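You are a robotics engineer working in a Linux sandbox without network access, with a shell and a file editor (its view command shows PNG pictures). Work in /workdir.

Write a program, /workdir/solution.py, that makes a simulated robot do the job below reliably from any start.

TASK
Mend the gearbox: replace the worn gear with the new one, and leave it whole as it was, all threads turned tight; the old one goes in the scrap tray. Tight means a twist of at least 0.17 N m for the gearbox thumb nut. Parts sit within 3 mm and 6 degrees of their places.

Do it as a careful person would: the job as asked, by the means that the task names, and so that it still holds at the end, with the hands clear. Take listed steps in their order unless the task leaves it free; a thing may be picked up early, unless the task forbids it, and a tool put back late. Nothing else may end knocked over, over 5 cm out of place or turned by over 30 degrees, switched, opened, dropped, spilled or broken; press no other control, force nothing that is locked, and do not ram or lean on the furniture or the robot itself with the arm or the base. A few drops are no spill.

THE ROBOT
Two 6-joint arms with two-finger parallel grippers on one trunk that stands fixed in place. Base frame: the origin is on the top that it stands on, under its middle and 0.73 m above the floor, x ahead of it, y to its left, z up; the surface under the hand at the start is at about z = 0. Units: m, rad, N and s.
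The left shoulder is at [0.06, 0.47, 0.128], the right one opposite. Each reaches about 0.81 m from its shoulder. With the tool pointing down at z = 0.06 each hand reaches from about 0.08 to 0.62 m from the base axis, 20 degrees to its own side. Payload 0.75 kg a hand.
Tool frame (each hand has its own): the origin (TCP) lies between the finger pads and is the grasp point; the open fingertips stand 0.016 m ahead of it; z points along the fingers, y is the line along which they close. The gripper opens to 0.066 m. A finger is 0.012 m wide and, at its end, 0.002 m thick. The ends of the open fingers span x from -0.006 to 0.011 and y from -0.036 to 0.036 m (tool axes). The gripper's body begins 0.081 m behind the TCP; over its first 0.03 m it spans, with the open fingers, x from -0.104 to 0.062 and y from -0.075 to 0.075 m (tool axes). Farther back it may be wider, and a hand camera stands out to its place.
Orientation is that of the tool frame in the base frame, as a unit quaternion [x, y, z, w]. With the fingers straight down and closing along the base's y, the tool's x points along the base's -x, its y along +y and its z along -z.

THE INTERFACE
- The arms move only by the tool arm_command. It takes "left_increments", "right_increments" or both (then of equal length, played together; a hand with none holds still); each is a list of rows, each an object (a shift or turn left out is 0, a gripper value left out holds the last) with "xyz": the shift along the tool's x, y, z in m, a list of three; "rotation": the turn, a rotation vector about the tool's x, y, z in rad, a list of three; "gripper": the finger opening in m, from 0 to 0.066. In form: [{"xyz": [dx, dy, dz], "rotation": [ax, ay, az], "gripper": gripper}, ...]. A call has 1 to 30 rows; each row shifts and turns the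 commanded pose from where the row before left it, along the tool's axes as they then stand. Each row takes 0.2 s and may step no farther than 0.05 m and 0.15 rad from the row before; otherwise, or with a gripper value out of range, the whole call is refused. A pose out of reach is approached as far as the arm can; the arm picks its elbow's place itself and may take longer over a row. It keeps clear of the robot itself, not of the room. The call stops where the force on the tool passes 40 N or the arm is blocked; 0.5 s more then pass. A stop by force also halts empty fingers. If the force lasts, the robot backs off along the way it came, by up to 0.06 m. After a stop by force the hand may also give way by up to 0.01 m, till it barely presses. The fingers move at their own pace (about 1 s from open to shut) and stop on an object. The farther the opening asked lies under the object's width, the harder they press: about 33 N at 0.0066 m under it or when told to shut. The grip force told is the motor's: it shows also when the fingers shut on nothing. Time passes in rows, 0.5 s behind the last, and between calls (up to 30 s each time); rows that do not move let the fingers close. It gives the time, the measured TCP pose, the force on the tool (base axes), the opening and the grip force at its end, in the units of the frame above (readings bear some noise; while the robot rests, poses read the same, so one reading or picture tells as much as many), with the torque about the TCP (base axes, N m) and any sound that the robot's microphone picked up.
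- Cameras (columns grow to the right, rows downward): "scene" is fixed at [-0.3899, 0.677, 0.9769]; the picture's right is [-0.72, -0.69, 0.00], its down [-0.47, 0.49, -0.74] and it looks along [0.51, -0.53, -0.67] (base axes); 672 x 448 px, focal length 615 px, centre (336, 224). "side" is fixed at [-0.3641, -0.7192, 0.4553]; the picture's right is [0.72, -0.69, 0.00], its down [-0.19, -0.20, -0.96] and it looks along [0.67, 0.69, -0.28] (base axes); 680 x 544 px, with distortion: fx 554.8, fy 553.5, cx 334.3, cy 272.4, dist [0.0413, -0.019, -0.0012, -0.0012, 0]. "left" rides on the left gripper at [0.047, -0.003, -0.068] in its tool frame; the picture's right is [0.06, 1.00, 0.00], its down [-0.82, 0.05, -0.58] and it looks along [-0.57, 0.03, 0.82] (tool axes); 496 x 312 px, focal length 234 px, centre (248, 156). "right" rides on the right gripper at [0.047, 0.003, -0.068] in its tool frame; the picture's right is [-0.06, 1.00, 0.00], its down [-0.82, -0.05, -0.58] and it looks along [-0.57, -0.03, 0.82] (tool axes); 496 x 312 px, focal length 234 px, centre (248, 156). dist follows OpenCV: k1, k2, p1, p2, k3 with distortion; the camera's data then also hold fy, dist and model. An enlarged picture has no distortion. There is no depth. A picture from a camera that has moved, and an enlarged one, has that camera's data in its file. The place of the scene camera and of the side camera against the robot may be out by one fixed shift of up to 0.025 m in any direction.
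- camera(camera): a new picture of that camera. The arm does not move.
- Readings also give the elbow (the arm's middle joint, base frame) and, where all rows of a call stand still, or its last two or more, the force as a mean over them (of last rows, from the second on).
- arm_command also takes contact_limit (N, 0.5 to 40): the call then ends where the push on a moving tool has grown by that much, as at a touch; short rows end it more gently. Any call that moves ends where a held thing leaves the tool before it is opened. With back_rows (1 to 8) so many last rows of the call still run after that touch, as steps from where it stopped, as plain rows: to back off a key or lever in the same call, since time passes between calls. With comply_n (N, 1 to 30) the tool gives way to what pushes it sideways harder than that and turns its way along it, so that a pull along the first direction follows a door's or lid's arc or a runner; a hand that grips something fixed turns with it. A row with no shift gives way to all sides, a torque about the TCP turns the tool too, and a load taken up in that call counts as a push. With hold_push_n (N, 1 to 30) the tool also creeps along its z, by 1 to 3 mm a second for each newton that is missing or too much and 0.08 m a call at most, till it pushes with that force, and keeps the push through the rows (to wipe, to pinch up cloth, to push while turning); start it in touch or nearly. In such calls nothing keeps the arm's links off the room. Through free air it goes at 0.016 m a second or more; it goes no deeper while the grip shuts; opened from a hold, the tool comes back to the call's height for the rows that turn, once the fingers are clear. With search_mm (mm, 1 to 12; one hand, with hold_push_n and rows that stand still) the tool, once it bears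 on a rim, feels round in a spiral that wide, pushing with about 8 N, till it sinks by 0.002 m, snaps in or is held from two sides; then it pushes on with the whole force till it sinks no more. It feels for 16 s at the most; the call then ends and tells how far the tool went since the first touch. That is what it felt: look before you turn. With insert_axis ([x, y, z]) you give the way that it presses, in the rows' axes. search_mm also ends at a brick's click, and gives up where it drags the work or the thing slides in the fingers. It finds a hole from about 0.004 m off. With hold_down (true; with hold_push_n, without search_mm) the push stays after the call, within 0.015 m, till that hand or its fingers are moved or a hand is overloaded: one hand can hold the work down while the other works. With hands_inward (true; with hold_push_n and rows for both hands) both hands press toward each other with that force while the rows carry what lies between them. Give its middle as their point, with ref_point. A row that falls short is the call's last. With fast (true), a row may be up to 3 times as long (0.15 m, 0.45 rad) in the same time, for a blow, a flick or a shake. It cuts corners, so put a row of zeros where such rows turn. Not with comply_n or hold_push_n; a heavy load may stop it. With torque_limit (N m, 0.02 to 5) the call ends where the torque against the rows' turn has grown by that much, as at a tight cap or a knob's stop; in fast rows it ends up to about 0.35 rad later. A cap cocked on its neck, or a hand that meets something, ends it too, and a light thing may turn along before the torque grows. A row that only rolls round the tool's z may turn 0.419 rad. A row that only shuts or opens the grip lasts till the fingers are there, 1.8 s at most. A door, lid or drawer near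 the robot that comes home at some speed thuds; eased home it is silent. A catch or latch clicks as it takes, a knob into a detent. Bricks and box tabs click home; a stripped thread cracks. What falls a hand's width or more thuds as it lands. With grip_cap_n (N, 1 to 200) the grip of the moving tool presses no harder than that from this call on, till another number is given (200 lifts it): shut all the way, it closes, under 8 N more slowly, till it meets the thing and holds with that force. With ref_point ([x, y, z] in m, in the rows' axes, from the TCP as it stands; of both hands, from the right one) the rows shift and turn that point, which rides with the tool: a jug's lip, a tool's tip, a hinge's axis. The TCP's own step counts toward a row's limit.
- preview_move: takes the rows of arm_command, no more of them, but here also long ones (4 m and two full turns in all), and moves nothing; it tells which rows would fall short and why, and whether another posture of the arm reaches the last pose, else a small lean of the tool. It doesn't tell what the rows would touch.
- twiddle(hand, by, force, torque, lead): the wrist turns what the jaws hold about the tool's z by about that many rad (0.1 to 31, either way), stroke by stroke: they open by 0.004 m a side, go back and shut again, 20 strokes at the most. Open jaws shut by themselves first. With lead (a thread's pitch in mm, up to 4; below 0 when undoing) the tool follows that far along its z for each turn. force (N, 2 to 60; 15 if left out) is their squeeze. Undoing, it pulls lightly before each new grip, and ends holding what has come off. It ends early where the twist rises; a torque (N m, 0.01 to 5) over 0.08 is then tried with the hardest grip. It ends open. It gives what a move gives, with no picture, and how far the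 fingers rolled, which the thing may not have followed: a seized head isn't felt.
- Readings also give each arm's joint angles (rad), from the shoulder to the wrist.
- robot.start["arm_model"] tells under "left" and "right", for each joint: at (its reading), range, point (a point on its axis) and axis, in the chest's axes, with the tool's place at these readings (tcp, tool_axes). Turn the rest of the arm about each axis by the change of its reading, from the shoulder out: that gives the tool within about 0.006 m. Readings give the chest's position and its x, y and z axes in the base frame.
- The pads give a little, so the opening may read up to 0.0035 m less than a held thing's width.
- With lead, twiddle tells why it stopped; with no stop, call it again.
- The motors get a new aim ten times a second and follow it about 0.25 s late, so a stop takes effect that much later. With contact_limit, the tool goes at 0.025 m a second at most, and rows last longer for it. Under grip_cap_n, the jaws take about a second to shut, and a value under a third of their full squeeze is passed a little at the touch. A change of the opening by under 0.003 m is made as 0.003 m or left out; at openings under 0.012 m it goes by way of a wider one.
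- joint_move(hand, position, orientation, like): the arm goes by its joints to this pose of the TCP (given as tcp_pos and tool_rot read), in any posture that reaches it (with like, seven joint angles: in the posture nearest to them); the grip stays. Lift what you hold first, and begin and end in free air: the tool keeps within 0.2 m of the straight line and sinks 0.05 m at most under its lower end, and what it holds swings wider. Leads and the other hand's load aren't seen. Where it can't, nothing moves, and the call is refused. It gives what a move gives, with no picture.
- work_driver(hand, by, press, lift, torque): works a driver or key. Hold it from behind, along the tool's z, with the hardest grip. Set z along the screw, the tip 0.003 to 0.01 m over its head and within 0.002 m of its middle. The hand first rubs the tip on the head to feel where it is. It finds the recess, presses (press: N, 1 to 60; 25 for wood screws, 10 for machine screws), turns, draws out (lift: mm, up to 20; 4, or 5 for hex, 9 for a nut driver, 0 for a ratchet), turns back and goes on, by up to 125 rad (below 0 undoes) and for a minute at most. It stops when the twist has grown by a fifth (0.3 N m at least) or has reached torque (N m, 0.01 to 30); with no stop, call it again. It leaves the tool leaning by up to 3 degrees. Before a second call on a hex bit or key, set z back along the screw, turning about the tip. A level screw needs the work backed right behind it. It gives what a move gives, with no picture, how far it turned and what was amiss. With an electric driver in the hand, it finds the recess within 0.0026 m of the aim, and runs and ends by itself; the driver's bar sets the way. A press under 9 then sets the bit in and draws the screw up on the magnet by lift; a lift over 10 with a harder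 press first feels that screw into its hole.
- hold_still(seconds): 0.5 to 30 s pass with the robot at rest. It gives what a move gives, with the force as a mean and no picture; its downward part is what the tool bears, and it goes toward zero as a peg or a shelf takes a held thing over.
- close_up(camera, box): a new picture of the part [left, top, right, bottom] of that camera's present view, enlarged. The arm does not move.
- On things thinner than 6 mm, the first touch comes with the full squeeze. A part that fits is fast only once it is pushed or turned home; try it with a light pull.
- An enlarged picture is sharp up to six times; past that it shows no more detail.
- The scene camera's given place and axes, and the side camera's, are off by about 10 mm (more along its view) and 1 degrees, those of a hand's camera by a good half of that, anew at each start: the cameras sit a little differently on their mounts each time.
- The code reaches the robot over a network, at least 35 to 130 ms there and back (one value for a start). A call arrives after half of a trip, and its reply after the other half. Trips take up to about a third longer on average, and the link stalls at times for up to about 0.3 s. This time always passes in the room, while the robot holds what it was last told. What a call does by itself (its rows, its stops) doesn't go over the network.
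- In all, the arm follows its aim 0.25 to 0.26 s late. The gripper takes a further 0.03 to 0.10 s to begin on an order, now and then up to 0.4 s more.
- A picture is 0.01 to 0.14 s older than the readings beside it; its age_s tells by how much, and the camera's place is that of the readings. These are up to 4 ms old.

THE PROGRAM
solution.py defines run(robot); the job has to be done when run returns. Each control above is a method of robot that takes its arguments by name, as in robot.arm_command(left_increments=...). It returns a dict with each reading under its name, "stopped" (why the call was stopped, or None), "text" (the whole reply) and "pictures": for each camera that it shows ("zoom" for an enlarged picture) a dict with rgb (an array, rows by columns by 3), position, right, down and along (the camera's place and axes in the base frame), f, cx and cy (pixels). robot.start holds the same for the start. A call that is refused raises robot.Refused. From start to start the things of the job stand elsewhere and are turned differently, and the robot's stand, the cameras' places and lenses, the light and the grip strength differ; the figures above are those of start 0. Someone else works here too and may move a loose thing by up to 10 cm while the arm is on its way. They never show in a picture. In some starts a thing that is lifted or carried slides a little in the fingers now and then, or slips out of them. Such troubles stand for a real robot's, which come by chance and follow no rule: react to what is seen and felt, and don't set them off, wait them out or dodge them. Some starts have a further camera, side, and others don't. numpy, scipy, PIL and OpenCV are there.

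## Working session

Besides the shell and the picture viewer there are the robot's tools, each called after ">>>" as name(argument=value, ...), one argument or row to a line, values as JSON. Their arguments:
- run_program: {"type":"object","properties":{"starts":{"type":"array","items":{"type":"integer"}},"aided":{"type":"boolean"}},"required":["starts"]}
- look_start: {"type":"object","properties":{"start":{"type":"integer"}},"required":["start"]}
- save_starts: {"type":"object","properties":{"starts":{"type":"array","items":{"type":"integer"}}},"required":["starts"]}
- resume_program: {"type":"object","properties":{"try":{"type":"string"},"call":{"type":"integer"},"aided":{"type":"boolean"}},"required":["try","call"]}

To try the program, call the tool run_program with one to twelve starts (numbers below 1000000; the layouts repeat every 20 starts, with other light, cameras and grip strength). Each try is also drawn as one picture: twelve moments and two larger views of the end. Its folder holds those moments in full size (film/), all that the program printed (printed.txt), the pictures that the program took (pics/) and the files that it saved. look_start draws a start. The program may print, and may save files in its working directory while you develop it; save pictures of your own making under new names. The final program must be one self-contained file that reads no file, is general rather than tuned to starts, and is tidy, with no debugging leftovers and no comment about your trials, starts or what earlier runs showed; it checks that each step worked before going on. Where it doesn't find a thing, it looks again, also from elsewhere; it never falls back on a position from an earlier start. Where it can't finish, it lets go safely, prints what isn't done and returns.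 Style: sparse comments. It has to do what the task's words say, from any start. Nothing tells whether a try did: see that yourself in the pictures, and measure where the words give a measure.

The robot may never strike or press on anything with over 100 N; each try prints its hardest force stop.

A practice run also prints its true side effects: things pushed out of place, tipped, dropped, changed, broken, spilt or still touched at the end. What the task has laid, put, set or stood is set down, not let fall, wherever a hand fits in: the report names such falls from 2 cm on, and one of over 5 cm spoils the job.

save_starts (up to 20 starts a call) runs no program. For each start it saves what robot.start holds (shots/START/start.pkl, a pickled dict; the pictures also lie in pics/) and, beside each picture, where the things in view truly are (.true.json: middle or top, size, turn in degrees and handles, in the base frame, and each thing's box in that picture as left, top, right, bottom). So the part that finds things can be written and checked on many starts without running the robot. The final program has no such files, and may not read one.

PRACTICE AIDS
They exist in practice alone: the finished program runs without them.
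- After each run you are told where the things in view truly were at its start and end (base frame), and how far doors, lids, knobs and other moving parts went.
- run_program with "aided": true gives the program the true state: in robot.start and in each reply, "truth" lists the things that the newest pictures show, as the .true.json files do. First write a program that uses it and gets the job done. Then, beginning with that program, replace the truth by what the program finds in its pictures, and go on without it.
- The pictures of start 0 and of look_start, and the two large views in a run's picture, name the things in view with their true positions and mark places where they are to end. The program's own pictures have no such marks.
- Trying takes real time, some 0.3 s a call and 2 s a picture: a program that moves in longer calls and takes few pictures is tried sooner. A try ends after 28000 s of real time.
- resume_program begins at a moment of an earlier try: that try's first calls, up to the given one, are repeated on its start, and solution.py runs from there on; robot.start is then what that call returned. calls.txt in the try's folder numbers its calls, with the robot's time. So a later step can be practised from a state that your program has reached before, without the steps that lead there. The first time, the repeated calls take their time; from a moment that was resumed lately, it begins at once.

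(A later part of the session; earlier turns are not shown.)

```bash
cd /workdir; sed -n 290,505p dev/job.py
```

```text
        for height in np.arange(0, part.rise + 0.003, 0.005):
            T = self.see(part, self.seat(part, height), spread(.7, .7, 2.5, 2, 2, .5), view, 0.4)
            if T is not None and apart(T[:3, 3], self.seat(part)[:3, 3]) < 3 * MM and tilt(T) < 5 * DEG:
                part.mounted, part.lost, part.fallen = True, False, False
                part.height = max(gap(self.seat(part), T)[2], 0.0)
                return True
        return False

    def hunt(self, part):
        """Finds a part that isn't where it was, or hasn't been seen yet."""
        if part.fallen and self.fell_back(part):
            return
        scene = self.overview()
        hints = self.candidates(part, scene, scene.told)
        if part.pose is not None:
            hints = [T for T in hints if apart(T[:3, 3], part.pose[:3, 3]) < 0.15][:1] + [part.pose] + hints
        middle = self.survey.case if part.pose is None else part.pose
        for view in self.lookouts([T[:3, 3] for T in hints], middle[:3, 3]):
            eye = self.arm.eye()
            for T in self.candidates(part, view, eye, self.arm.cover()):
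                T = self.see(part, T, self.doubt_of(part, T, eye, 10), view, 0.4)
                if T is not None and apply(T, UP * part.top / 2)[2] > -0.005:
                    part.pose, part.lost = levelled(T, part.top), False
                    return
            if part is self.bridge and part.fallen and self.tip_over(view):
                raise Trouble("the bridge stood on its edge")
        raise LookupError("the %s is nowhere to be seen" % part.name)

    def tip_over(self, view):
        """Lays the bridge flat with a stroke of the shut fingers, if the picture shows it standing on its edge."""
        edge, eye = bridge_on_edge(), self.arm.eye()
        found = [self.see(edge, T, self.doubt_of(edge, T, eye, 4), view, 0.55)
                 for T in self.candidates(edge, view, eye, self.arm.cover())[:1]]
        if not found or found[0] is None or apart(found[0][:3, 3], self.bridge.pose[:3, 3]) > 0.15:
            return False
        T = found[0]
        self.use(self.arm_for(T))
        self.travel(self.arm.within_reach(raised(self.hand_on(self.arm, edge, T), 0.045)), 0.066)
        T = self.see(edge, T, spread(3, 5, 3, 1, 1, 1.5), enough=0.5)
        if T is None:
            return False
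        T = pose(np.r_[T[:2, 3], BOARD]) @ spin(np.arctan2(T[1, 0], T[0, 0]))
        things, hand = self.obstacles(), self.hand_on(self.arm, edge, T)

        def ease(across):
            way = np.sign(across)
            landing = room(things, apply(T, patch(-way * 0.004, -way * 0.032, -0.1, 0.1, 0.008, 3, 20)))
            fingers = room(things, apply(shifted(hand, across * T[:3, 0]), hand_points(0)))
            return min(landing, fingers - 2 * MM, 2 * MM) + 0.1 * abs(across) + 0.01 * landing

        across = max(np.array([14, -14, 9, -9, 3, -3]) * MM, key=ease)
        start, end = (shifted(hand, by * T[:3, 0]) for by in (across, -np.sign(across) * 0.014))
        note("TIP OVER", np.round(T[:3, 3], 3), across, ease(across))
        self.arm.move(raised(start, 0.02), width=0)
        self.arm.settle(raised(start, 0.015), TIP, side=1 * MM, height=1.5 * MM, lean=1.5 * DEG)
        self.arm.move(start, end, raised(end, 0.03), pace=0.005, free=False)
        self.bridge.pose = T
        return True

    def observe(self, part, doubt):
        """Sees a part again where it should be."""
        if part.mounted:
            self.look()
            return
        lean = 5 if part.fallen else 1.5
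        T = self.see(part, part.pose, spread(doubt, doubt, doubt, lean, lean, 0.1 if part.round else 2), enough=0.3)
        if T is None:
            part.lost = True
            raise Trouble("the %s is not where it was" % part.name)
        part.pose = levelled(T, part.top)

    # Moving

    def travel(self, goal, width=None):
        """Goes to a pose, over the top of everything."""
        arm, here = self.arm, self.arm.here()
        height = CLEAR + (0.015 if self.held is None else max(0.015, self.hold[2, 3]))
        height += 0.025 * any(p.fallen for p in self.parts)
        way = [goal]
        if apart(here[:3, 3], goal[:3, 3]) > 0.012:
            low = [T for T in (here, goal) if T[2, 3] < height - 0.003]
            way = [arm.within_reach(raised(T, height - T[2, 3])) for T in low] + way
        roll = arm.roll_for(goal)
        if abs(roll - arm.aim[5]) > 1.5:
            if here[2, 3] < height - 0.003 and len(way) > 1:
                arm.move(way.pop(0))
            arm.roll_to(roll)
        arm.move(*way, width=width)

    def park(self, arm):
        self.arm, side = arm, np.sign(arm.shoulder[1])
        self.travel(pose(arm.shoulder * [1, 1, 0] + [0.29, -0.07 * side, 0.22], downward(-0.8 * side)))
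        arm.parked = True

    def use(self, arm):
        for other in self.arms:
            if other is not arm and not other.parked:
                self.park(other)
        self.arm = arm

    def fetch(self, part):
        hand, width = self.grasp(part)
        self.travel(hand @ pose((0, 0, -0.045)), opening(width))
        self.observe(part, 4)
        hand, span = self.grasp(part)
        if span != width:
            self.arm.grip(opening(span))
        self.close_on(part, hand, span)
        self.take_up(part)

    def close_on(self, part, hand, width):
        arm, hand = self.arm, inv(self.where(part)) @ hand
        above = self.where(part) @ hand @ pose((0, 0, -0.024))
        if np.linalg.norm(miss(arm.here(), above)[:2]) > 0.005:
            arm.move(above, pace=0.015)
        arm.move(self.where(part) @ hand @ pose((0, 0, -0.006)), pace=0.012)
        before = self.where(part)
        self.observe(part, 1.5)
        goal = shifted(before @ hand, miss(before, self.where(part))[:3]) if part.round else self.where(part) @ hand
        arm.settle(goal, PADS, side=0.7 * MM, height=1.1 * MM, lean=1.2 * DEG)
        arm.grip(0)
        note("GRIP", part.name, arm.clock, arm.width, np.round(gap(goal, arm.here()) * 1e3, 1))
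        if abs(arm.width - width + 0.001) > 0.004:
            part.lost = not part.mounted
            raise Trouble("the fingers missed the %s" % part.name)

    def take_up(self, part):
        arm, rise = self.arm, part.rise + 0.006 - part.height if part.mounted else 0.012
        self.hold, self.held = inv(arm.here()) @ self.where(part), part
        self.hold[1, 3] = 0
        part.mounted, part.fallen, part.height = False, False, 0.0
        arm.move(raised(arm.here(), rise), pace=0.008, free=False)
        self.survey.stir(0.5 * MM, 0.3 * DEG)

    def let_go(self):
        part, self.held.pose = self.held, self.where(self.held)
        self.arm.grip(opening(max(part.width, self.arm.width)))
        self.held = None

    def lay(self, T):
        """Sets the held part down at T and sees that it lies there."""
        arm, part = self.arm, self.held
        heading = max(self.heading(arm) + TURNS, key=lambda a: self.ease(part, self.carrying(T, a), part.width))
        self.travel(self.carrying(raised(T, 0.02), heading))
        self.measure()
        arm.move(self.carrying(raised(T, -0.003), heading), pace=0.008, free=False)
        self.measure()
        short = apply(self.where(part), level(part.rim, 0))[:, 2].max() - T[2, 3]
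        note("LAY", part.name, arm.clock, np.round(T[:3, 3], 3), "short", round(short * 1e3, 1), arm.force)
        if short > 0.006:
            self.kept_free[Part("something", part.solids, [])] = T
            raise Trouble("something is in the way of the %s" % part.name)
        self.let_go()
        self.kept_free.pop(part, None)
        arm.move(raised(arm.here(), 0.035), pace=0.02)
        self.observe(part, 2)

    def hand_over(self, part):
        """Passes the held gear to the other hand, which takes it by its far side."""
        giver = self.arm
        taker = self.arms[giver is self.arms[0]]
        side = np.sign(giver.shoulder[1])
        ready = {giver: pose(MEETING + [0, 0.15 * side, 0], downward(-side * np.pi / 2))}
        ready[taker] = shifted(ready[giver], np.array([0, -0.3 * side, 0]))
        far = self.hold @ pose(UP * part.top, np.diag([1.0, -1, -1]))
        pitch = np.pi / 2 - max(np.arctan2(-far[0, 2], far[2, 2]), 0) / 2
        self.travel(ready[giver])
        giver.move(pose(MEETING, turn([-side * pitch, 0, 0]) @ ready[giver][:3, :3]))
        self.arm, self.held, part.pose, part.fallen = taker, None, giver.here() @ far, True
        keeper, other = giver, taker

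        def hand():
            return pose(apply(part.pose, UP * part.grip), align(UP, part.pose[:3, 2]) @ ready[taker][:3, :3])

        try:
            self.travel(ready[taker], opening(part.width))
            taker.move(hand() @ pose((0, 0, -0.085)))
            doubt = spread(16, 16, 8, 3, 3, .1)
            part.pose = polish(taker.picture(), taker.eye(), part.pose, doubt, part.colours, part.solids, 0.7)
            self.observe(part, 5)
            taker.move(hand() @ pose((0, 0, -0.04)))
            self.observe(part, 3)
            self.close_on(part, hand(), part.width)
            keeper, other, self.hold = taker, giver, inv(taker.here()) @ part.pose
        finally:
            self.held, part.lost, part.fallen = part, False, False
            other.grip(opening(other.width))
            other.move(other.here() @ pose((0, 0, -0.07)), pace=0.015, free=False)
            other.move(ready[other])
            self.use(keeper)
            keeper.move(ready[keeper])

    def pick_up(self, part, *goals):
        """Gets the part into a hand. A gear caught by its rim or pinion, both wider than its hub, is turned over."""
        if self.held is None:
            if part.lost:
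                self.hunt(part)
            self.use(self.arm_for(self.where(part), *goals))
            self.fetch(part)
        for _ in range(3):
            if part is not self.middle or self.arm.width < part.width:
                return
            self.hand_over(part)
        raise Trouble("the %s does not come the right way up" % part.name)

    def pick_up_for(self, part, goal):
        """Gets the part into a hand that reaches the goal, by way of the board if need be."""
        for _ in range(4):
            self.pick_up(part, goal)
            if self.distance(self.arm, goal) < REACH or self.arm is self.arm_for(goal):
                return
            self.lay(self.free_spot(part, self.arms))
            self.use(self.arm_for(goal))
            self.fetch(part)
        raise Trouble("no hand reaches the place of the %s" % part.name)
```

```bash
cd /workdir; cat dev/kit.py; cat dev/drops.py; cat dev/ana.py
```

```text
from vis import *
#<
# The gearbox's frame: origin on the bench under the middle shaft, y along the row of shafts toward the worn gear.
BOARD = 0.009
STUD, SHAFT = 0.088, 0.036
CASE_TOP, POST_TOP, SHAFT_TOP, BRIDGE_TOP, STUD_TOP = 0.0432, 0.073, 0.078, 0.081, 0.088
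SHAFT_LENGTH = SHAFT_TOP - CASE_TOP
THREAD, PITCH = 6.05 * MM, 1 * MM


def patch(x0, x1, y0, y1, z, nx=2, ny=4):
    return np.array([(x, y, z) for x in np.linspace(x0, x1, nx) for y in np.linspace(y0, y1, ny)])


def dots(r, z, n=8):
    return level(circle(r, n), z)


CASE = [Prism(oblong(-.0395, .0395, -.1035, .1035), BOARD, CASE_TOP, 3 * MM, foot=False)]
CASE += [Ring(.0026, .0448, (a * .031, b * .095), 8) for a in (-1, 1) for b in (-1, 1)]
CASE += [Prism(circle(.0069, 32, (0, y)), CASE_TOP, POST_TOP) for y in (-STUD, STUD)]
CASE += [Prism(circle(.003, 16, (0, y)), CASE_TOP, .077, 1.5 * MM, foot=False) for y in (-SHAFT, 0, SHAFT)]
CASE += [Ring(.002, SHAFT_TOP, (0, y), 10) for y in (-SHAFT, 0, SHAFT)] + [Ring(.0032, .0525, (0, .066), 24)]
MOTOR = Placed(pose((0, .066, .027), turn([0, np.pi / 2, 0])), [Prism(circle(.012, 24), .04, .09, foot=False)])
OUTPUT_GEAR = Prism(circle(.027, 16, (0, -SHAFT)), CASE_TOP, .052, None)
CASE_COLOURS = [("blue", patch(-.033, .033, -.095, .095, CASE_TOP, 2, 8), 0.6),
                ("blue", np.vstack([patch(-.039, .039, -.09, .09, .025, 2, 4),
                                    patch(-.03, .03, -.103, .103, .025, 3, 2)]), 0.6),
                ("blue", patch(-.004, .004, -.07, .07, BRIDGE_TOP, 2, 4), -0.15),
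                ("blue", np.vstack([patch(-.056, .056, -.09, .09, .03, 2, 5),
                                    patch(-.03, .03, -.125, .125, .03, 3, 2)]), -0.5),
                ("brown", patch(-.09, .09, -.14, .14, BOARD, 2, 5), 0.2)]
LEAFLET = Placed(pose((.2, 0, 0), turn([0, 35 * DEG, 0])), [Prism(oblong(0, .05, -.26, .26), 0, .35)])
BULK = [CASE[0], OUTPUT_GEAR, Prism(circle(.008, 8, (0, -SHAFT)), CASE_TOP, .062), MOTOR, LEAFLET]
BULK += [Prism(circle(.003, 4, (0, y)), 0, SHAFT_TOP) for y in (-SHAFT, 0, SHAFT)]
BULK += [Prism(circle(r, 8, (0, y)), 0, top) for y in (-STUD, STUD) for r, top in ((.007, POST_TOP), (.003, STUD_TOP))]
HOLES = [Ring(.0033, .008, (0, y), 12) for y in (-STUD, -SHAFT, 0, SHAFT, STUD)]
BOARD_SPAN = np.array([[-.114, -.2245], [.184, .2245]])
POLE = [Prism(circle(.055, 12), 0, .1), Prism(circle(.03, 12), 0, 1)]


class Part:
    """A loose thing. Its frame lies in the middle of its underside.

    It has to rise by so much to leave its seat, and is held with the TCP at the height grip, where it is width wide.
    """

    def __init__(self, name, solids, colours, seat=None, rise=0.0, grip=0.0, width=0.0,
                 teeth=0, exact=None, rough=None):
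        self.name, self.solids, self.colours = name, solids, colours
        self.grip, self.width, self.teeth, self.rise = grip, width, teeth, rise
        self.exact, self.rough = exact or solids, rough or solids
        self.rim = solids[0].xy
        self.radius = np.linalg.norm(self.rim, axis=1).max()
        self.round = np.linalg.norm(self.rim, axis=1).min() > 0.95 * self.radius and len(self.rim) > 16
        self.top = max(s.z1 for s in solids if isinstance(s, Prism))
        self.seat = None if seat is None else pose(seat)
        self.mounted, self.height = seat is not None, 0.0
        self.pose, self.lost, self.fallen, self.tries = None, False, False, 0


def wheel(count, z, rest):
    """The tooth count and the exact and the rough look of a gear wheel of module 1 mm."""
    root, tip = (count / 2 - 1.3) * MM, (count / 2 + 1.05) * MM
    return [count] + [[Teeth(count, z, root, tip, every=k)] + rest for k in (1, 2)]


def nut(y):
    solids = [Prism(circle(.012, 32), .0064, .0164, 1.5 * MM), Prism(circle(.0068, 32), 0, .0064, 1.5 * MM)]
    colours = [("black", np.vstack([dots(.003, .017, 3), dots(.008, .017)]), 1), ("black", dots(.024, .005, 12), -1)]
    exact = [Prism(circle(.01093, 48), .0158, .017, 1.5 * MM, foot=False), Prism(circle(.0119, 24), .0066, .0158, None)]
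    exact += [Teeth(24, z, .01196, .01238, (.27, .11)) for z in (.0066, .0164)]
    return Part("thumb nut", solids, colours, (0, y, BRIDGE_TOP), STUD_TOP - BRIDGE_TOP, .0185, .024, 24, exact)


def bridge():
    solids = [Prism(rounded(.01405, .1, .008), 0, .008, 3 * MM)] + HOLES
    colours = [("grey", patch(-.008, .008, -.092, .092, .008, 2, 8), 1),
               ("grey", patch(-.026, .026, -.09, .09, 0, 2, 6), -0.6),
               ("grey", patch(-.005, .005, -.112, .112, 0, 2, 2), -0.2)]
    return Part("bridge", solids, colours, (0, 0, POST_TOP), STUD_TOP - POST_TOP, .0153, .028)


def bridge_on_edge():
    solids = [Prism(oblong(-.004, .004, -.096, .096), 0, .028, 3 * MM, foot=False)]
    colours = [("grey", patch(-.002, .002, -.088, .088, .028, 2, 8), 1),
               ("grey", patch(-.03, .03, -.09, .09, 0, 2, 6), -1.2),
               ("grey", patch(-.002, .002, -.112, .112, .028, 2, 2), -0.3)]
    return Part("upright bridge", solids, colours, grip=.0365)


def middle_gear():
    rest = [Prism(circle(.008, 24), .019, .029), Ring(.0032, .029, n=16)]
    solids = [Prism(circle(.026, 32), .010, .019, 5 * MM), Prism(circle(.01, 16), 0, .010, None)] + rest
    colours = [("red", np.vstack([dots(.013, .019), dots(.022, .019, 12)]), 1), ("red", dots(.038, .012, 12), -1)]
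    return Part("middle gear", solids, colours, (0, 0, CASE_TOP), SHAFT_LENGTH, .035, .016, *wheel(52, .019, rest))


def first_gear(name, colour):
    bore = Ring(.0032, .019, n=16)
    solids = [Prism(circle(.022, 32), 0, .009, 4 * MM), Prism(circle(.010, 20), .009, .019, 3 * MM), bore]
    colours = [(colour, np.vstack([dots(.0065, .019), dots(.017, .009)]), 0.6), ("dark", dots(.001, .019, 3), 0.4),
               ("dark", dots(.0065, .019), -0.4)]
    rest = [Prism(circle(.011, 20), .009, .019, None), bore]
    return Part(name, solids, colours, (0, SHAFT, CASE_TOP), SHAFT_LENGTH, .0255, .019, *wheel(44, .009, rest))


def scrap_tray():
    solids = [Prism(rounded(.0546, .0421, .0094), .002, .021, 3 * MM)]
    solids += [Prism(rounded(.052, .0395, .007), .0209, .021, 3 * MM, foot=False)]
    colours = [("yellow", patch(-.047, .047, -.035, .035, .018, 5, 4), 1),
               ("yellow", patch(-.066, .066, -.04, .04, .015, 2, 3), -0.5),
               ("yellow", patch(-.05, .05, -.054, .054, .015, 4, 2), -0.5)]
    return Part("scrap tray", solids, colours)


def spot_gearbox(view, eye, shape, cover=None):
    """The gearbox's pose from one picture, and how well it fits. Its front faces the robot."""
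    places = scatter(np.array([0.3, 0, 0]), 0.42, 0.012, np.arange(-84, 90, 12) * DEG)
    fits = [locate(view, shape + [MOTOR], inv(eye) @ T, spread(9, 9, 9, 2, 2, 6), cover)
            for T, score in sweep(view, eye, places, CASE_COLOURS, cover=cover, keep=2) if score > 0.35]
    if not fits:
        return None, 0
    best = max(fits, key=lambda f: f.hits)
    T = eye @ best.X
    middle, origin = apply(T, [0, 0, 0.05]), eye[:3, 3]
    middle = origin + (middle - origin) * (origin[2] - 0.05) / (origin[2] - middle[2])
    return pose((middle[0], middle[1], 0)) @ spin(np.arctan2(T[1, 0], T[0, 0])), best.share
"""Dev only: lets the middle gear (or bridge) fall on purpose while it is carried, to try the recovery."""
import sys,itertools,traceback; sys.path.insert(0,'/workdir/dev')
from job import *
from devlog import Rec,restore
import devlog
def truth(job,name):
    job.robot.camera(camera='scene')
    return [(o['centre'],o.get('tilt'),o.get('yaw')) for o in job.robot.truth if o['name'].endswith(name)]
def rig(job,seed):
    job.rng=np.random.default_rng(seed); job.armed=None
    follow=Arm.follow
    def dropping(arm,path,width=None,free=True):
        part=job.held
        if job.armed is not None and part is job.armed and len(path)>=6 and free and arm.width<.035:
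            high=[i for i,q in enumerate(path) if arm.chain.forward(q)[0][2,3]>.115]
            if high:
                job.armed=None; k=high[int(job.rng.uniform()**1.3*len(high))]
                way=np.sign(path[k]-path[max(k-1,0)])
                rows=arm.rows([q+arm.friction.rest+np.sign(q-p)*arm.friction.play for p,q in zip([arm.q]+path,path[:k+2])]+[path[min(k+1,len(path)-1)]+arm.friction.rest])
                rows[max(len(rows)-3,0)]['gripper']=part.width+.012; arm.play(rows)
                at=(inv(job.survey.case)@job.where(part))[:3,3]
                arm.move(raised(arm.here(),.015)); arm.play([{}]*5); arm.grip(0)
                note('DROP',part.name,arm.clock,np.round(at*1e3),'G',np.round(job.survey.case[:2,3],3),truth(job,part.name))
                raise Trouble('dropped on purpose')
        follow(arm,path,width,free)
    Arm.follow=dropping
    look=Job.lookouts
    Job.lookouts=lambda s,h,m:itertools.islice(look(s,h,m),14)
def trials(job,part,count,until=1500):
    for i in range(count):
        for name,action in(('off',job.set_aside),('on',job.fit)):
            if max(a.clock for a in job.arms)>until: return
            job.armed=part; checkpoint(job,'t%d%s'%(i,name),'trial')
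            try: job.attempt(action,(part,))
            except Exception as e:
                note('FAILED',repr(e),truth(job,part.name),traceback.format_exc() if not isinstance(e,LookupError) else ''); print('failed',i,name,e); return
            note('DONE',name,truth(job,part.name))
    print('all trials done')
def preamble(job,upto):
    for done,(name,action,args) in enumerate(list(job.steps())[:upto]):
        checkpoint(job,done,name); job.attempt(action,args)
import sys,pickle; sys.path.insert(0,'/workdir/dev')
from job import *
def loadall(p):
    out=[]; f=open(p,'rb')
    while True:
        try: out.append(pickle.load(f))
        except EOFError: return out
def seen(run):
    rec={r[3]:r for r in loadall(f'/workdir/runs/{run}/rec.pkl')}
    S=loadall(f'/workdir/runs/{run}/seen/all.pkl')
    for s in S:
        n=s['n']
        while not (rec[n][2].get('pictures')): n-=1
        p=rec[n][2]['pictures']; s['pic']=p['zoom'] if 'zoom' in p else p[s['side']]; s['truth']=rec[n][2].get('truth'); s['run']=run
    return S,rec
def crop(s,shape=None,X=None,size=600,span=.022,mid=(0,0,.01),gamma=.5,cover=True):
    v=View(s['pic']); X=s['X'] if X is None else X
    c=apply(s['X'],mid); u=v.project(c); k=size/2/(span/c[2]*v.f)
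    M=np.array([[k,0,size/2-k*u[0]],[0,k,size/2-k*u[1]]])
    im=cv2.warpAffine(v.rgb[:,:,::-1],M,(size,size),flags=cv2.INTER_CUBIC); im=(255*(im/255.)**gamma).astype(np.uint8)
    if shape:
        E=visible(v,X,shape,finger_cover(s['fingers'],s['width']) if cover else None)
        for p in v.project(apply(X,E[:,:3])): cv2.circle(im,tuple(np.round((M@np.r_[p,1])*8).astype(int)),10,(0,255,0),-1,cv2.LINE_AA,3)
    cv2.putText(im,'%s %d'%(s['run'][:3],s['n']),(4,16),0,.5,(0,255,255),1)
    return im
def sheet(ims,cols,out='/workdir/view/m.png'):
    while len(ims)%cols: ims.append(np.zeros_like(ims[0]))
    cv2.imwrite(out,np.vstack([np.hstack(ims[i:i+cols]) for i in range(0,len(ims),cols)]))
```

```bash
cd /workdir; sed -n 275,292p dev/job.py; for s in 245 248 252; do echo == $s; grep -v '^    ' runs/041_start$s/log.txt | tail -n 45 | cut -c1-220; done
```

```text
                places = places[aside > 0.017]
        looks = part.colours, part.solids, 0.7 if part.round else 2
        found = sweep(view, eye, places, *looks, cover, 3)
        note("candidates", part.name, [(np.round(T[:3, 3], 3).tolist(), round(float(s), 2)) for T, s in found])
        found = [T for T, score in found if score > max(0.75, 0.8 * found[0][1])]
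        if part.fallen and cover is not None:
            lean, shift = (30, spread(6, 6, 6, 0, 0, 0)) if part is self.middle else (15, 0)
            found += [polish(view, eye, T, self.doubt_of(part, T, eye, lean) + shift, *looks) for T in found]
        return found

    def fell_back(self, part):
        """Sees whether a part that slipped out now sits on its shaft or stud."""
        self.use(self.arm_for(self.seat(part)))
        self.travel(raised(self.hand_on(self.arm, part, self.seat(part)), part.rise + 0.035), opening(part.width))
        view = self.look(needed=False)
        for height in np.arange(0, part.rise + 0.003, 0.005):
            T = self.see(part, self.seat(part, height), spread(.7, .7, 2.5, 2, 2, .5), view, 0.4)
            if T is not None and apart(T[:3, 3], self.seat(part)[:3, 3]) < 3 * MM and tilt(T) < 5 * DEG:
== 245
HOLD bridge [39.1 -0.   5.8] 11.7
 see  387_bridge r 615.4 0.77 79 col 0.62 moved [-0.1  0.1  0.2 -0.3 -0.1 -0. ] at [316.9 -18.2  37.1] tilt 0.8 [([0.316, -0.016, 0.043], 177)]
 see  389_bridge r 617.6 0.88 90 col 0.62 moved [ 0.1 -0.  -0.5 -0.  -0.3 -0.1] at [316.6 -16.7   8.3] tilt 0.6 [([0.316, -0.015, 0.014], 180)]
LAY bridge 617.6 [ 0.317 -0.018  0.009] short 0.4 [-1.5 -4.3  0. ]
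 see  392_bridge r 620.5 0.90 106 col 0.62 moved [-0.2 -0.4  0.5 -0.   0.5 -0. ] at [317.  -16.6   7.8] tilt 0.2 [([0.316, -0.015, 0.013], 180)]
TROUBLE 620.5 the bridge slid in the fingers
 see  396_bridge r 627.2 0.91 140 col 0.75 moved [-0.3 -0.1  0.7 -0.  -0.4  0.1] at [317.1 -16.3   7.1] tilt 0.4 [([0.316, -0.015, 0.013], 180)]
 see  398_bridge r 629.7 0.92 142 col 0.75 moved [ 0.1  0.2  0.3 -0.2 -0.2 -0. ] at [317.  -16.5   6.8] tilt 0.3 [([0.316, -0.015, 0.013], 180)]
GRIP bridge 633.7 0.0273 [-0.   0.  -1.3  0.1  1.6 -2.4]
 look 404 r 638.7 0.81 55 surprise [ 0.6 -0.1  0.9  0.1  0.1  0. ] at [ -1.6 -18.8 117.4] G [177.3 -17.8  -0.2] m [ 0.9  0.1  0.2 -0. ]
 see  404_bridge r 638.7 0.80 113 col 0.75 moved [ 0.1 -0.1 -0.4 -0.  -0.3 -0. ] at [176.2 -18.8 101.8] tilt 0.4 [([0.174, -0.016, 0.106], 179)]
HOLD bridge [ 0.1 -0.1  0.8] 0.4
 look 406 r 640.6 0.80 56 surprise [ 0.2 -0.1  0.3 -0.1  0.1  0.1] at [  0.7 -17.2 112.1] G [177.3 -17.7  -0.2] m [ 0.9  0.1  0.2 -0. ]
 see  406_bridge r 640.6 0.81 115 col 0.75 moved [ 0.  0. -0. -0.  0. -0.] at [178.3 -17.2  96.1] tilt 0.2 [([0.176, -0.014, 0.101], 180)]
ENTER bridge 6.9 [-0.7 -3.5 -3.7]
 look 417 r 654.8 0.76 54 surprise [ 0.2  0.2  0.9 -0.3  0.1  0.1] at [ -0.9 -17.1  88.5] G [177.3 -17.7  -0.2] m [ 0.9  0.1  0.2 -0. ]
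 see  417_bridge r 654.8 0.85 121 col 0.75 moved [ 0.  -0.  -0.1  0.  -0.3  0. ] at [176.7 -17.   73. ] tilt 0.2 [([0.174, -0.014, 0.077], 180)]
SEAT bridge [-0.6  0.7 -0. ] 0.2 [2.1 4.7 4. ]
DONE on [([0.174, -0.014, 0.077], 180, -90.0)]
=== STEP t3off trial call 420 clock 658.5 real 1053
 look 422 r 659.8 0.79 218 surprise [ 1.  -0.7 -0.5  0.1  0.6  0.1] at [ -2.4 -16.4 133.7] G [177.2 -17.7  -0.2] m [ 0.9  0.1  0.2 -0. ]
 look 424 r 662.5 0.79 210 surprise [-0.  -0.1  0.2  0.   0.2 -0. ] at [ -0.7 -20.1  94.2] G [177.2 -17.6  -0.3] m [ 0.9  0.1  0.2 -0. ]
GRIP bridge 666.8 0.0273 [-0.6  0.1  1.  -4.7  2.3 -2.5]
DROP bridge 677.9 [  4.  -4. 115.] roll 26 G [ 0.177 -0.018] [([0.24, -0.021, 0.032], 11, -94.0)]
TROUBLE 677.9 dropped on purpose
 look 440 r 682.7 0.60 225 surprise [-0.7  0.1 -0.7  0.1 -0.2 -0.2] at [ -0.1 -19.3 137.7] G [177.2 -17.6  -0.3] m [ 0.9  0.1  0.2 -0. ]
 see  440_bridge r 682.7 0.08 15 col 0.02 moved [-35.9  -1.1  -1.4  -0.8  -0.2  -0.2] at [178.6  18.2  74.4] tilt 0.8 [([0.24, -0.021, 0.032], 11)]
 see  440_bridge r 682.7 0.09 17 col 0.07 moved [-36.1  -0.4  -0.8  -0.6   2.4  -0.1] at [178.   18.4  78.8] tilt 2.5 [([0.24, -0.021, 0.032], 11)]
 see  440_bridge r 682.7 0.09 17 col 0.07 moved [-35.5  -0.2   3.4  -0.4   2.7  -0.2] at [177.8  17.8  79.6] tilt 2.7 [([0.24, -0.021, 0.032], 11)]
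 see  440_bridge r 682.7 0.09 13 col 0.13 moved [ 0.4 -0.2  3.2  0.   1.1  0.1] at [177.6 -18.1  84.8] tilt 1.1 [([0.24, -0.021, 0.032], 11)]
candidates bridge [([0.255, -0.082, 0.009], 1.26), ([0.213, -0.033, 0.07], 1.24), ([0.206, -0.012, 0.083], 1.21)]
 look 443 r 691.1 0.52 242 surprise [ 0.3  1.6  0.5 -0.1 -0.5  0.1] at [  28.9 -162.3  184. ] G [177.4 -17.7  -0.2] m [ 0.9  0.1  0.2 -0. ]
candidates bridge [([0.249, 0.016, 0.009], 1.28), ([0.241, -0.026, 0.009], 1.22), ([0.248, -0.005, 0.009], 1.21)]
 see  443_bridge r 691.1 0.81 217 col 1.00 moved [ 36.4 -11.7 -17.6  -0.9 -11.1  -4.5] at [242.3 -22.1  26.1] tilt 11.2 [([0.24, -0.021, 0.032], 11)]
HOLES 42 60
 see  445_bridge r 698.5 0.87 100 col 0.62 moved [ 0.6 -0.5 -2.  -2.2  0.1 -1.1] at [242.7 -22.3  28.2] tilt 10.6 [([0.24, -0.021, 0.032], 11)]
 see  448_bridge r 702.1 0.83 89 col 0.56 moved [-0.5  0.6 -0.2 -1.5 -0.2 -0.7] at [242.1 -21.7  28.3] tilt 10.8 [([0.24, -0.021, 0.032], 11)]
GRIP bridge 707.5 0.0273 [-0.4 -0.  -0.9 -2.8 -3.9 -1.6]
TROUBLE 709.1 a place is out of reach
TROUBLE 713.3 a place is out of reach
TROUBLE 714.6 a place is out of reach
TROUBLE 716.1 a place is out of reach
TROUBLE 717.6 a place is out of reach
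TROUBLE 719.1 a place is out of reach
FAILED LookupError('it went wrong too often') [([0.244, -0.021, 0.127], 11, -94.0)] 
== 248
DONE off [([0.366, -0.063, 0.013], 0, -90.0)]
=== STEP t1on trial call 253 clock 428.2 real 717
 see  255_bridge r 430.1 0.85 134 col 0.75 moved [ 0.   0.1 -0.3  0.1 -0.1 -0. ] at [368.1 -66.3   9.8] tilt 0.2 [([0.366, -0.063, 0.013], 0)]
 see  257_bridge r 432.4 0.86 136 col 0.75 moved [-0.1 -0.3  0.1  0.3 -0.3  0.1] at [368.4 -66.1   9.7] tilt 0.4 [([0.366, -0.063, 0.013], 0)]
GRIP bridge 436.6 0.0272 [-0.7 -0.  -0.2 -1.6 -1.   3. ]
DROP bridge 449.0 [  2.  -1. 114.] roll 24 G [ 0.228 -0.067] [([0.278, -0.074, 0.046], 177, -100.0)]
TROUBLE 449.0 dropped on purpose
 look 273 r 453.6 0.53 194 surprise [ 0.3  0.6 -0.4  0.   0.2  0.1] at [ -0.3 -18.  138.5] G [227.6 -66.7  -0. ] m [ 1.  -0.1  0.   0.1]
 see  273_bridge r 453.6 0.08 15 col 0.13 moved [-36.   -0.8  -1.5  -0.7   0.    0.1] at [228.4 -30.7  74.5] tilt 0.7 [([0.278, -0.074, 0.046], 177)]
 see  273_bridge r 453.6 0.07 13 col 0.14 moved [-35.9  -1.1  -0.7  -1.1   2.4   0.1] at [228.7 -30.8  78.7] tilt 2.6 [([0.278, -0.074, 0.046], 177)]
 see  273_bridge r 453.6 0.08 14 col 0.12 moved [-35.6  -0.5   3.2  -0.2   2.9  -0.3] at [228.  -31.2  79.8] tilt 2.9 [([0.278, -0.074, 0.046], 177)]
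 see  273_bridge r 453.6 0.07 10 col 0.12 moved [-0.1  0.2 -3.2 -0.1 -3.1 -0.2] at [227.4 -66.7  91.2] tilt 3.1 [([0.278, -0.074, 0.046], 177)]
candidates bridge [([0.264, -0.061, 0.07], 1.43), ([0.278, -0.082, 0.043], 1.42), ([0.299, -0.089, 0.009], 1.32)]
 look 276 r 462.0 0.43 238 surprise [-0.5  0.1  0.6 -0.1 -0.6 -0. ] at [-12.9 -93.1 182. ] G [227.6 -66.8  -0. ] m [ 1.  -0.   0.   0.1]
candidates bridge [([0.278, -0.082, 0.043], 1.35), ([0.271, -0.11, 0.056], 1.24), ([0.299, -0.047, 0.009], 1.18)]
 see  276_bridge r 462.0 0.69 165 col 1.00 moved [-7.1 -1.4  1.7  3.4 -1.3  1.3] at [282.  -76.1  41.6] tilt 3.6 [([0.278, -0.074, 0.046], 177)]
HOLES 38 60
 see  278_bridge r 468.2 0.77 90 col 0.62 moved [-0.  -1.3 -1.2 -2.2  0.6 -1.3] at [283.3 -75.8  42.8] tilt 1.2 [([0.278, -0.074, 0.046], 177)]
 see  281_bridge r 472.1 0.68 81 col 0.62 moved [ 0.3  1.4 -0.1 -1.2  0.6 -0.4] at [281.7 -75.7  43. ] tilt 1.4 [([0.278, -0.074, 0.046], 177)]
GRIP bridge 477.6 0.0272 [ 0.4 -0.3 -0.4 -1.  -2.8  2. ]
 look 288 r 481.4 0.84 47 surprise [-1.6 -0.4 -0.1 -0.2  0.8 -0.2] at [  0.5  29.9 122.4] G [227.6 -66.8  -0.1] m [ 0.9 -0.   0.   0.1]
 see  288_bridge r 481.4 0.80 78 col 0.62 moved [ 0.9  0.2  0.1 -0.3  0.6  0.6] at [225.6 -66.8 105.8] tilt 0.7 [([0.224, -0.065, 0.109], 178)]
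HOLD bridge [38.4  0.2 11.7] 23.2
TROUBLE 481.4 a place is out of reach
 look 292 r 486.2 0.84 51 surprise [ 0.8  0.1  0.3 -0.1  0.3  0. ] at [ -0.5  28.5 125.3] G [227.7 -66.7  -0.2] m [ 0.9 -0.   0.   0.1]
 see  292_bridge r 486.2 0.78 76 col 0.62 moved [-0.  0.  0. -0. -0. -0.] at [227.4 -67.6 108.7] tilt 0.2 [([0.226, -0.066, 0.112], 178)]
HOLD bridge [38.3  0.2 11.7] 23.3
TROUBLE 486.2 a place is out of reach
 look 296 r 490.7 0.85 50 surprise [ 0.3  0.3 -0.  -0.1  0.2  0. ] at [ -0.2  28.7 128. ] G [227.7 -66.7  -0.2] m [ 0.9 -0.   0.   0.1]
 see  296_bridge r 490.7 0.79 77 col 0.62 moved [-0. -0.  0.  0. -0.  0.] at [227.5 -67.2 111. ] tilt 0.4 [([0.226, -0.065, 0.114], 178)]
HOLD bridge [38.3  0.2 11.8] 23.3
TROUBLE 490.7 a place is out of reach
 look 300 r 495.2 0.83 50 surprise [0.1 0.1 0.1 0.  0.2 0. ] at [  0.3  29.5 124.7] G [227.7 -66.7  -0.2] m [ 0.9 -0.   0.   0.1]
 see  300_bridge r 495.2 0.76 74 col 0.62 moved [ 0. -0.  0. -0. -0. -0.] at [228.  -66.7 108. ] tilt 0.2 [([0.226, -0.065, 0.111], 178)]
HOLD bridge [38.4  0.2 11.8] 23.3
TROUBLE 495.2 a place is out of reach
 look 304 r 499.9 0.83 52 surprise [ 0.4 -0.4  0.2 -0.2  0.3 -0. ] at [ -0.5  29.4 122. ] G [227.7 -66.7  -0.2] m [ 0.9 -0.   0.   0.1]
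 see  304_bridge r 499.9 0.81 79 col 0.62 moved [-0.  0. -0. -0.  0. -0.] at [227.3 -67.  105.4] tilt 0.4 [([0.225, -0.066, 0.108], 178)]
HOLD bridge [38.4  0.2 11.7] 23.3
TROUBLE 499.9 a place is out of reach
 look 308 r 504.6 0.84 46 surprise [ 0.4  0.4 -0.2 -0.1  0.1  0. ] at [  0.5  29.6 124.7] G [227.7 -66.7  -0.2] m [ 0.9 -0.   0.   0.1]
 see  308_bridge r 504.6 0.77 75 col 0.62 moved [-0.  -0.   0.1 -0.  -0.1 -0. ] at [228.4 -66.5 107.9] tilt 0.3 [([0.226, -0.065, 0.111], 179)]
HOLD bridge [38.4  0.2 11.9] 23.4
TROUBLE 504.6 a place is out of reach
FAILED LookupError('it went wrong too often') [([0.226, -0.065, 0.11], 179, -90.0)] 
== 252
GRIP bridge 414.7 0.0272 [ 0.2  0.6  0.1 -4.   3.7 -0.9]
 see  240_bridge r 419.9 0.66 95 col 0.75 moved [ 0.3 -0.1  1.6 -0.   2.1  0.2] at [415.8 -55.2  24.8] tilt 2.4 [([0.414, -0.055, 0.029], 177)]
 see  242_bridge r 422.0 0.64 93 col 0.75 moved [-0.1 -0.   0.1 -0.  -0.1 -0. ] at [418.  -53.3   8.3] tilt 0.2 [([0.416, -0.054, 0.013], 180)]
LAY bridge 422.0 [ 0.417 -0.054  0.009] short -0.3 [-4.1 -4.   0.9]
 see  245_bridge r 425.1 0.66 103 col 0.75 moved [-0.2 -0.2 -0.1 -0.1 -0.   0.1] at [418.2 -53.1   8.4] tilt 0.3 [([0.416, -0.054, 0.013], 180)]
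DONE off [([0.416, -0.054, 0.013], 180, -90.0)]
=== STEP t1on trial call 246 clock 425.1 real 729
 see  248_bridge r 426.8 0.67 106 col 0.75 moved [ 0.1  0.  -0.2 -0.1 -0.2 -0.2] at [418.2 -53.2   8.6] tilt 0.2 [([0.416, -0.054, 0.013], 180)]
 see  250_bridge r 429.2 0.64 102 col 0.75 moved [-0.  -0.   0.1  0.  -0.1  0. ] at [418.2 -53.2   8.5] tilt 0.1 [([0.416, -0.054, 0.013], 180)]
GRIP bridge 435.2 0.0272 [-0.6 -0.5 -0.4  5.5 -3.3 -1.7]
TROUBLE 436.8 stopped in row 4 (right hand): the held thing left the tool
 look 261 r 445.1 0.60 223 surprise [-0.1 -0.7  0.3  0.1 -0.  -0.1] at [  0.4 -20.4 135.6] G [277.4 -13.9  -0.1] m [0.9 0.  0.  0.1]
 see  261_bridge r 445.1 0.08 16 col 0.12 moved [-36.   -1.1  -2.5  -0.8  -0.6  -0.2] at [278.5  22.2  75.1] tilt 1.0 [([0.418, -0.052, 0.013], 180)]
 see  261_bridge r 445.1 0.13 21 col 0.13 moved [ 0.9  0.1  6.9  0.  -0.6 -0.1] at [277.4 -14.8  71.1] tilt 0.6 [([0.418, -0.052, 0.013], 180)]
 see  261_bridge r 445.1 0.08 17 col 0.22 moved [-36.5  -0.   -0.9   0.1   4.2  -0.1] at [277.5  22.6  83.5] tilt 4.2 [([0.418, -0.052, 0.013], 180)]
 see  261_bridge r 445.1 0.06 13 col 0.35 moved [-36.9  -0.1  -0.4  -0.    2.3   0. ] at [277.5  23.   88. ] tilt 2.3 [([0.418, -0.052, 0.013], 180)]
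candidates bridge [([0.138, 0.062, 0.009], 1.02), ([0.229, -0.015, 0.009], 1.01), ([0.138, 0.027, 0.009], 1.0)]
 look 264 r 453.0 0.69 173 surprise [ 0.7  1.9  0.6 -0.9  0.5  0. ] at [  70.4 -118.5  181.3] G [277.4 -13.9  -0. ] m [0.9 0.  0.  0.1]
candidates bridge [([0.418, -0.05, 0.009], 1.62), ([0.418, -0.071, 0.009], 1.3), ([0.418, -0.029, 0.009], 1.25)]
 see  264_bridge r 453.0 0.58 161 col 1.00 moved [ 1.  -1.8 -0.9 -0.3  1.   0.2] at [419.  -52.2   9.9] tilt 1.1 [([0.418, -0.052, 0.013], 180)]
HOLES 39 60
 see  266_bridge r 459.3 0.65 104 col 0.75 moved [-0.3 -0.1  1.1 -0.4 -0.  -0.1] at [419.2 -51.8   8.8] tilt 0.4 [([0.418, -0.052, 0.013], 180)]
 see  268_bridge r 461.9 0.66 106 col 0.75 moved [ 0.3 -0.1 -0.2 -0.4 -0.1  0. ] at [419.4 -52.1   9. ] tilt 0.4 [([0.418, -0.052, 0.013], 180)]
GRIP bridge 467.7 0.0272 [ 0.4  0.7  0.3  1.2 -2.8 -0.4]
DROP bridge 480.2 [ -3.  -2. 114.] roll -31 G [ 0.277 -0.014] [([0.201, -0.038, 0.013], 0, -89.0)]
TROUBLE 480.2 dropped on purpose
 look 285 r 484.6 0.58 211 surprise [-0.   0.  -0.1 -0.  -0.4  0.1] at [ -1.1 -19.  138.4] G [277.4 -14.   -0.1] m [0.9 0.  0.  0.1]
 see  285_bridge r 484.6 0.07 13 col 0.12 moved [-35.6  -0.5  -1.7  -0.3  -1.6   0.1] at [277.9  21.5  74.7] tilt 1.7 [([0.201, -0.038, 0.013], 0)]
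 see  285_bridge r 484.6 0.11 18 col 0.12 moved [ 1.   0.2  6.8  0.1 -0.3 -0.2] at [277.2 -15.1  71.2] tilt 0.4 [([0.201, -0.038, 0.013], 0)]
 see  285_bridge r 484.6 0.08 15 col 0.12 moved [-36.2  -0.5   2.7  -0.4   2.   -0.1] at [278.   22.1  80.3] tilt 2.0 [([0.201, -0.038, 0.013], 0)]
 see  285_bridge r 484.6 0.06 12 col 0.35 moved [-37.3   0.3  -0.8   0.6   2.4  -0. ] at [277.2  23.2  88.8] tilt 2.4 [([0.201, -0.038, 0.013], 0)]
candidates bridge [([0.194, -0.057, 0.009], 1.45), ([0.194, -0.078, 0.009], 1.34), ([0.194, -0.036, 0.009], 1.23)]
 look 288 r 492.2 0.45 207 surprise [ 0.3  1.1 -2.   0.1 -0.3  0.2] at [-108.  -147.1  185.2] G [277.3 -14.1  -0.1] m [ 0.9 -0.   0.   0.1]
candidates bridge [([0.201, -0.036, 0.009], 1.27), ([0.201, -0.057, 0.009], 1.22), ([0.201, -0.008, 0.009], 1.08)]
 see  288_bridge r 492.2 0.55 150 col 1.00 moved [-3.7 -3.6  4.   5.7 -3.5 -1.6] at [206.  -33.6   5.1] tilt 6.7 [([0.201, -0.038, 0.013], 0)]
HOLES 35 60
 see  290_bridge r 499.4 0.77 93 col 0.62 moved [ 2.2  1.5 -3.1 -3.5  0.7 -0.1] at [204.3 -35.8   8. ] tilt 3.1 [([0.201, -0.038, 0.013], 0)]
 see  293_bridge r 503.3 0.77 93 col 0.62 moved [ 0.4 -0.8 -1.1  1.7 -0.   0.6] at [204.7 -35.8   9.1] tilt 1.8 [([0.201, -0.038, 0.013], 0)]
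GRIP bridge 516.8 0.0272 [ 1.7 -5.4 -0.2  4.6 -8.5  6.4]
TROUBLE 518.1 a place is out of reach
TROUBLE 522.4 a place is out of reach
TROUBLE 524.6 a place is out of reach
TROUBLE 526.6 a place is out of reach
TROUBLE 528.6 a place is out of reach
FAILED LookupError('it went wrong too often') [([0.237, -0.052, 0.126], 4, -91.0)] 
```

```bash
cd /workdir; for s in 241 242 243 246 247 249 250; do echo == $s; grep -E '^(DROP|TROUBLE|FAILED|HOLD|GRIP|LAY|TIP|DONE|=== STEP t)' runs/041_start$s/log.txt | tail -n 14 | cut -c1-170; done; ls runs/041_start247 runs/041_start247/film
```

```text
== 241
TROUBLE 1073.2 the bridge slid in the fingers
GRIP bridge 1084.1 0.0273 [-0.2 -0.  -0.3 -3.1 -3.2 -1.1]
HOLD bridge [ 0.6 -0.1  0. ] 0.3
HOLD bridge [ 1.3 -0.2  2.1] 6.6
HOLD bridge [ 2.  -0.2  3.9] 12.5
LAY bridge 1119.1 [ 0.318 -0.101  0.009] short 2.0 [-1.7  0.6 -1.2]
TROUBLE 1121.9 the bridge slid in the fingers
GRIP bridge 1135.0 0.0273 [-0.9  0.4  0.1  3.6 -1.7 -3.1]
HOLD bridge [ 1.3 -0.  -0.3] 0.3
HOLD bridge [ 1.6 -0.1  0.7] 3.3
HOLD bridge [ 2.2 -0.1  2.3] 8.7
LAY bridge 1168.4 [ 0.318 -0.101  0.009] short 1.8 [-0.8 -1.6  1.9]
TROUBLE 1171.3 the bridge slid in the fingers
FAILED LookupError('it went wrong too often') [([0.324, -0.132, 0.013], 180, -90.0)] 
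== 242
GRIP bridge 244.4 0.0272 [-0.4  0.   1.1 -3.5  8.8  3.7]
DROP bridge 257.4 [104. -80. 120.] roll 43 G [ 0.171 -0.114] [([0.285, -0.203, 0.013], 0, -87.0)]
TROUBLE 257.4 dropped on purpose
GRIP bridge 282.1 0.0274 [ 0.2 -0.8 -0.2 -6.3  5.4  2.6]
LAY bridge 287.5 [ 0.28  -0.204  0.009] short 0.2 [-1.1  0.1  5.7]
DONE off [([0.286, -0.205, 0.013], 0, -90.0)]
=== STEP t0on trial call 163 clock 290.3 real 510
GRIP bridge 296.9 0.0272 [-0.7 -0.  -1.2 -1.3  4.3 -5.5]
DROP bridge 309.3 [  6. -11. 117.] roll -41 G [ 0.171 -0.114] [([0.111, -0.136, 0.013], 0, -88.0)]
TROUBLE 309.3 dropped on purpose
TROUBLE 335.7 stopped in row 3 (right hand): the force on the tool passed its limit at 40 N (the readings are from after the stop)
TROUBLE 350.7 stopped in row 3 (right hand): the force on the tool passed its limit at 40 N (the readings are from after the stop)
TROUBLE 363.5 stopped in row 3 (right hand): the force on the tool passed its limit at 46 N (the readings are from after the stop)
FAILED LookupError('the hand keeps meeting something') [([0.113, -0.135, 0.013], 0, -88.0)] 
== 243
GRIP bridge 291.5 0.0272 [ 0.5  0.   0.4  4.3 11.6 -0.2]
LAY bridge 296.7 [ 0.343 -0.105  0.009] short 0.4 [-1.6 -1.7 -0.1]
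DONE off [([0.345, -0.104, 0.013], 0, -90.0)]
=== STEP t0on trial call 158 clock 299.8 real 515
GRIP bridge 307.1 0.0272 [-0.1 -0.1 -1.4 -0.7  2.8 -3. ]
DROP bridge 320.3 [ 55. -38. 118.] roll 42 G [ 0.224 -0.014] [([0.29, -0.077, 0.013], 0, -93.0)]
TROUBLE 320.3 dropped on purpose
TROUBLE 361.4 the hand does not get to its place
TROUBLE 362.3 stopped in row 1 (right hand): the force on the tool passed its limit at 40 N (the readings are from after the stop)
TROUBLE 391.4 the hand does not get to its place
TROUBLE 398.8 the bridge is not where it was
TROUBLE 404.5 the arm can't go that way
TROUBLE 405.5 the arm can't go that way
FAILED LookupError('it went wrong too often') [([0.257, -0.078, 0.013], 0, -92.0)] 
== 246
LAY thumb nut 156.3 [0.439 0.096 0.009] short 0.3 [-4.4  4.5  1.3]
LAY thumb nut 257.5 [ 0.36  -0.221  0.009] short 0.5 [0.6 0.4 7. ]
=== STEP t0off trial call 138 clock 260.6 real 467
GRIP bridge 271.9 0.0272 [-0.   0.1 -0.  -0.2  3.1 -3.8]
DROP bridge 284.2 [ 53. -42. 113.] roll 26 G [ 0.326 -0.07 ] [([0.384, -0.119, 0.013], 0, -87.0)]
TROUBLE 284.2 dropped on purpose
TROUBLE 317.6 stopped in row 3 (right hand): the force on the tool passed its limit at 44 N (the readings are from after the stop)
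TROUBLE 337.3 stopped in row 2 (right hand): the force on the tool passed its limit at 48 N (the readings are from after the stop)
TROUBLE 351.7 stopped in row 3 (right hand): the force on the tool passed its limit at 40 N (the readings are from after the stop)
FAILED LookupError('the hand keeps meeting something') [([0.356, -0.116, 0.013], 0, -90.0)] 
== 247
=== STEP t1on trial call 275 clock 471.9 real 804
GRIP bridge 479.1 0.0273 [ 0.2 -0.5 -1.1 -0.2  2.5 -0.3]
DROP bridge 490.1 [117.  -1. 115.] roll 21 G [ 0.179 -0.114] [([0.291, -0.116, 0.013], 180, -85.0)]
TROUBLE 490.1 dropped on purpose
GRIP bridge 515.7 0.0273 [ 0.2 -0.  -0.6 -6.4  6.9  2. ]
HOLD bridge [-0.2 -0.   0.3] 0.6
DONE on [([0.175, -0.115, 0.077], 180, -90.0)]
=== STEP t2off trial call 315 clock 530.7 real 894
GRIP bridge 538.9 0.0273 [-0.  -0.2 -1.1 -3.8  0.1 -0.2]
DROP bridge 550.3 [ 14.  -3. 115.] roll 29 G [ 0.179 -0.114] [([0.228, -0.126, 0.038], 145, -80.0)]
TROUBLE 550.3 dropped on purpose
TIP OVER [ 0.22  -0.129  0.009] 0.014 -0.0066799999999999915
TROUBLE 590.0 the bridge stood on its edge
FAILED LookupError('the bridge is nowhere to be seen') [([0.207, -0.131, 0.041], 122, -85.0)] 
== 249
LAY thumb nut 130.0 [0.334 0.077 0.009] short 0.4 [ 0.3 -0.6  3.8]
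LAY thumb nut 227.1 [ 0.145 -0.202  0.009] short 1.5 [-1.3 -2.4 12.4]
=== STEP t0off trial call 121 clock 229.9 real 420
GRIP bridge 238.0 0.0273 [ -0.1   0.7  -0.1 -10.3  -1.1   1. ]
DROP bridge 249.2 [ 42.   2. 115.] roll 23 G [ 0.225 -0.062] [([0.276, -0.071, 0.04], 43, -84.0)]
TROUBLE 249.2 dropped on purpose
FAILED LookupError('the bridge is nowhere to be seen') [([0.276, -0.071, 0.04], 43, -84.0)] 
== 250
DROP bridge 1024.4 [ 56.  39. 116.] roll -21 G [0.322 0.034] [([0.385, 0.074, 0.038], 165, -88.0)]
TROUBLE 1024.4 dropped on purpose
TROUBLE 1064.9 the hand does not get to its place
GRIP bridge 1085.2 0.0278 [ 0.8 -2.2  1.5  1.4  4.8  5.2]
LAY bridge 1093.1 [0.462 0.125 0.009] short 0.4 [-0.5  0.   0.6]
DONE off [([0.465, 0.161, 0.013], 180, -91.0)]
=== STEP t5on trial call 688 clock 1096.1 real 1729
GRIP bridge 1107.0 0.0272 [-0.7 -0.  -0.3  4.2 -5.   1.2]
DROP bridge 1116.5 [  9.   6. 109.] roll 0 G [0.323 0.034] [([0.333, 0.076, 0.047], 180, -84.0)]
TROUBLE 1116.5 dropped on purpose
GRIP bridge 1140.4 0.0274 [ 0.2  0.  -1.   6.5  3.  -0.9]
HOLD bridge [-0.4 -0.8  0.5] 0.6
HOLD bridge [-0.4 -0.6  0.6] 0.3
DONE on [([0.296, 0.037, 0.077], 180, -90.0)]
runs/041_start247:
calls.txt
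cp_0.pkl
cp_1.pkl
cp_2.pkl
cp_t0off.pkl
cp_t0on.pkl
cp_t1off.pkl
cp_t1on.pkl
cp_t2off.pkl
film
film.png
log.txt
pics
printed.txt
rec.pkl
seen
solution.py

runs/041_start247/film:
00_0s.png
01_28s.png
02_80s.png
03_129s.png
04_189s.png
05_285s.png
06_360s.png
07_490s.png
08_531s.png
09_590s.png
10_716s.png
11_780s.png
```

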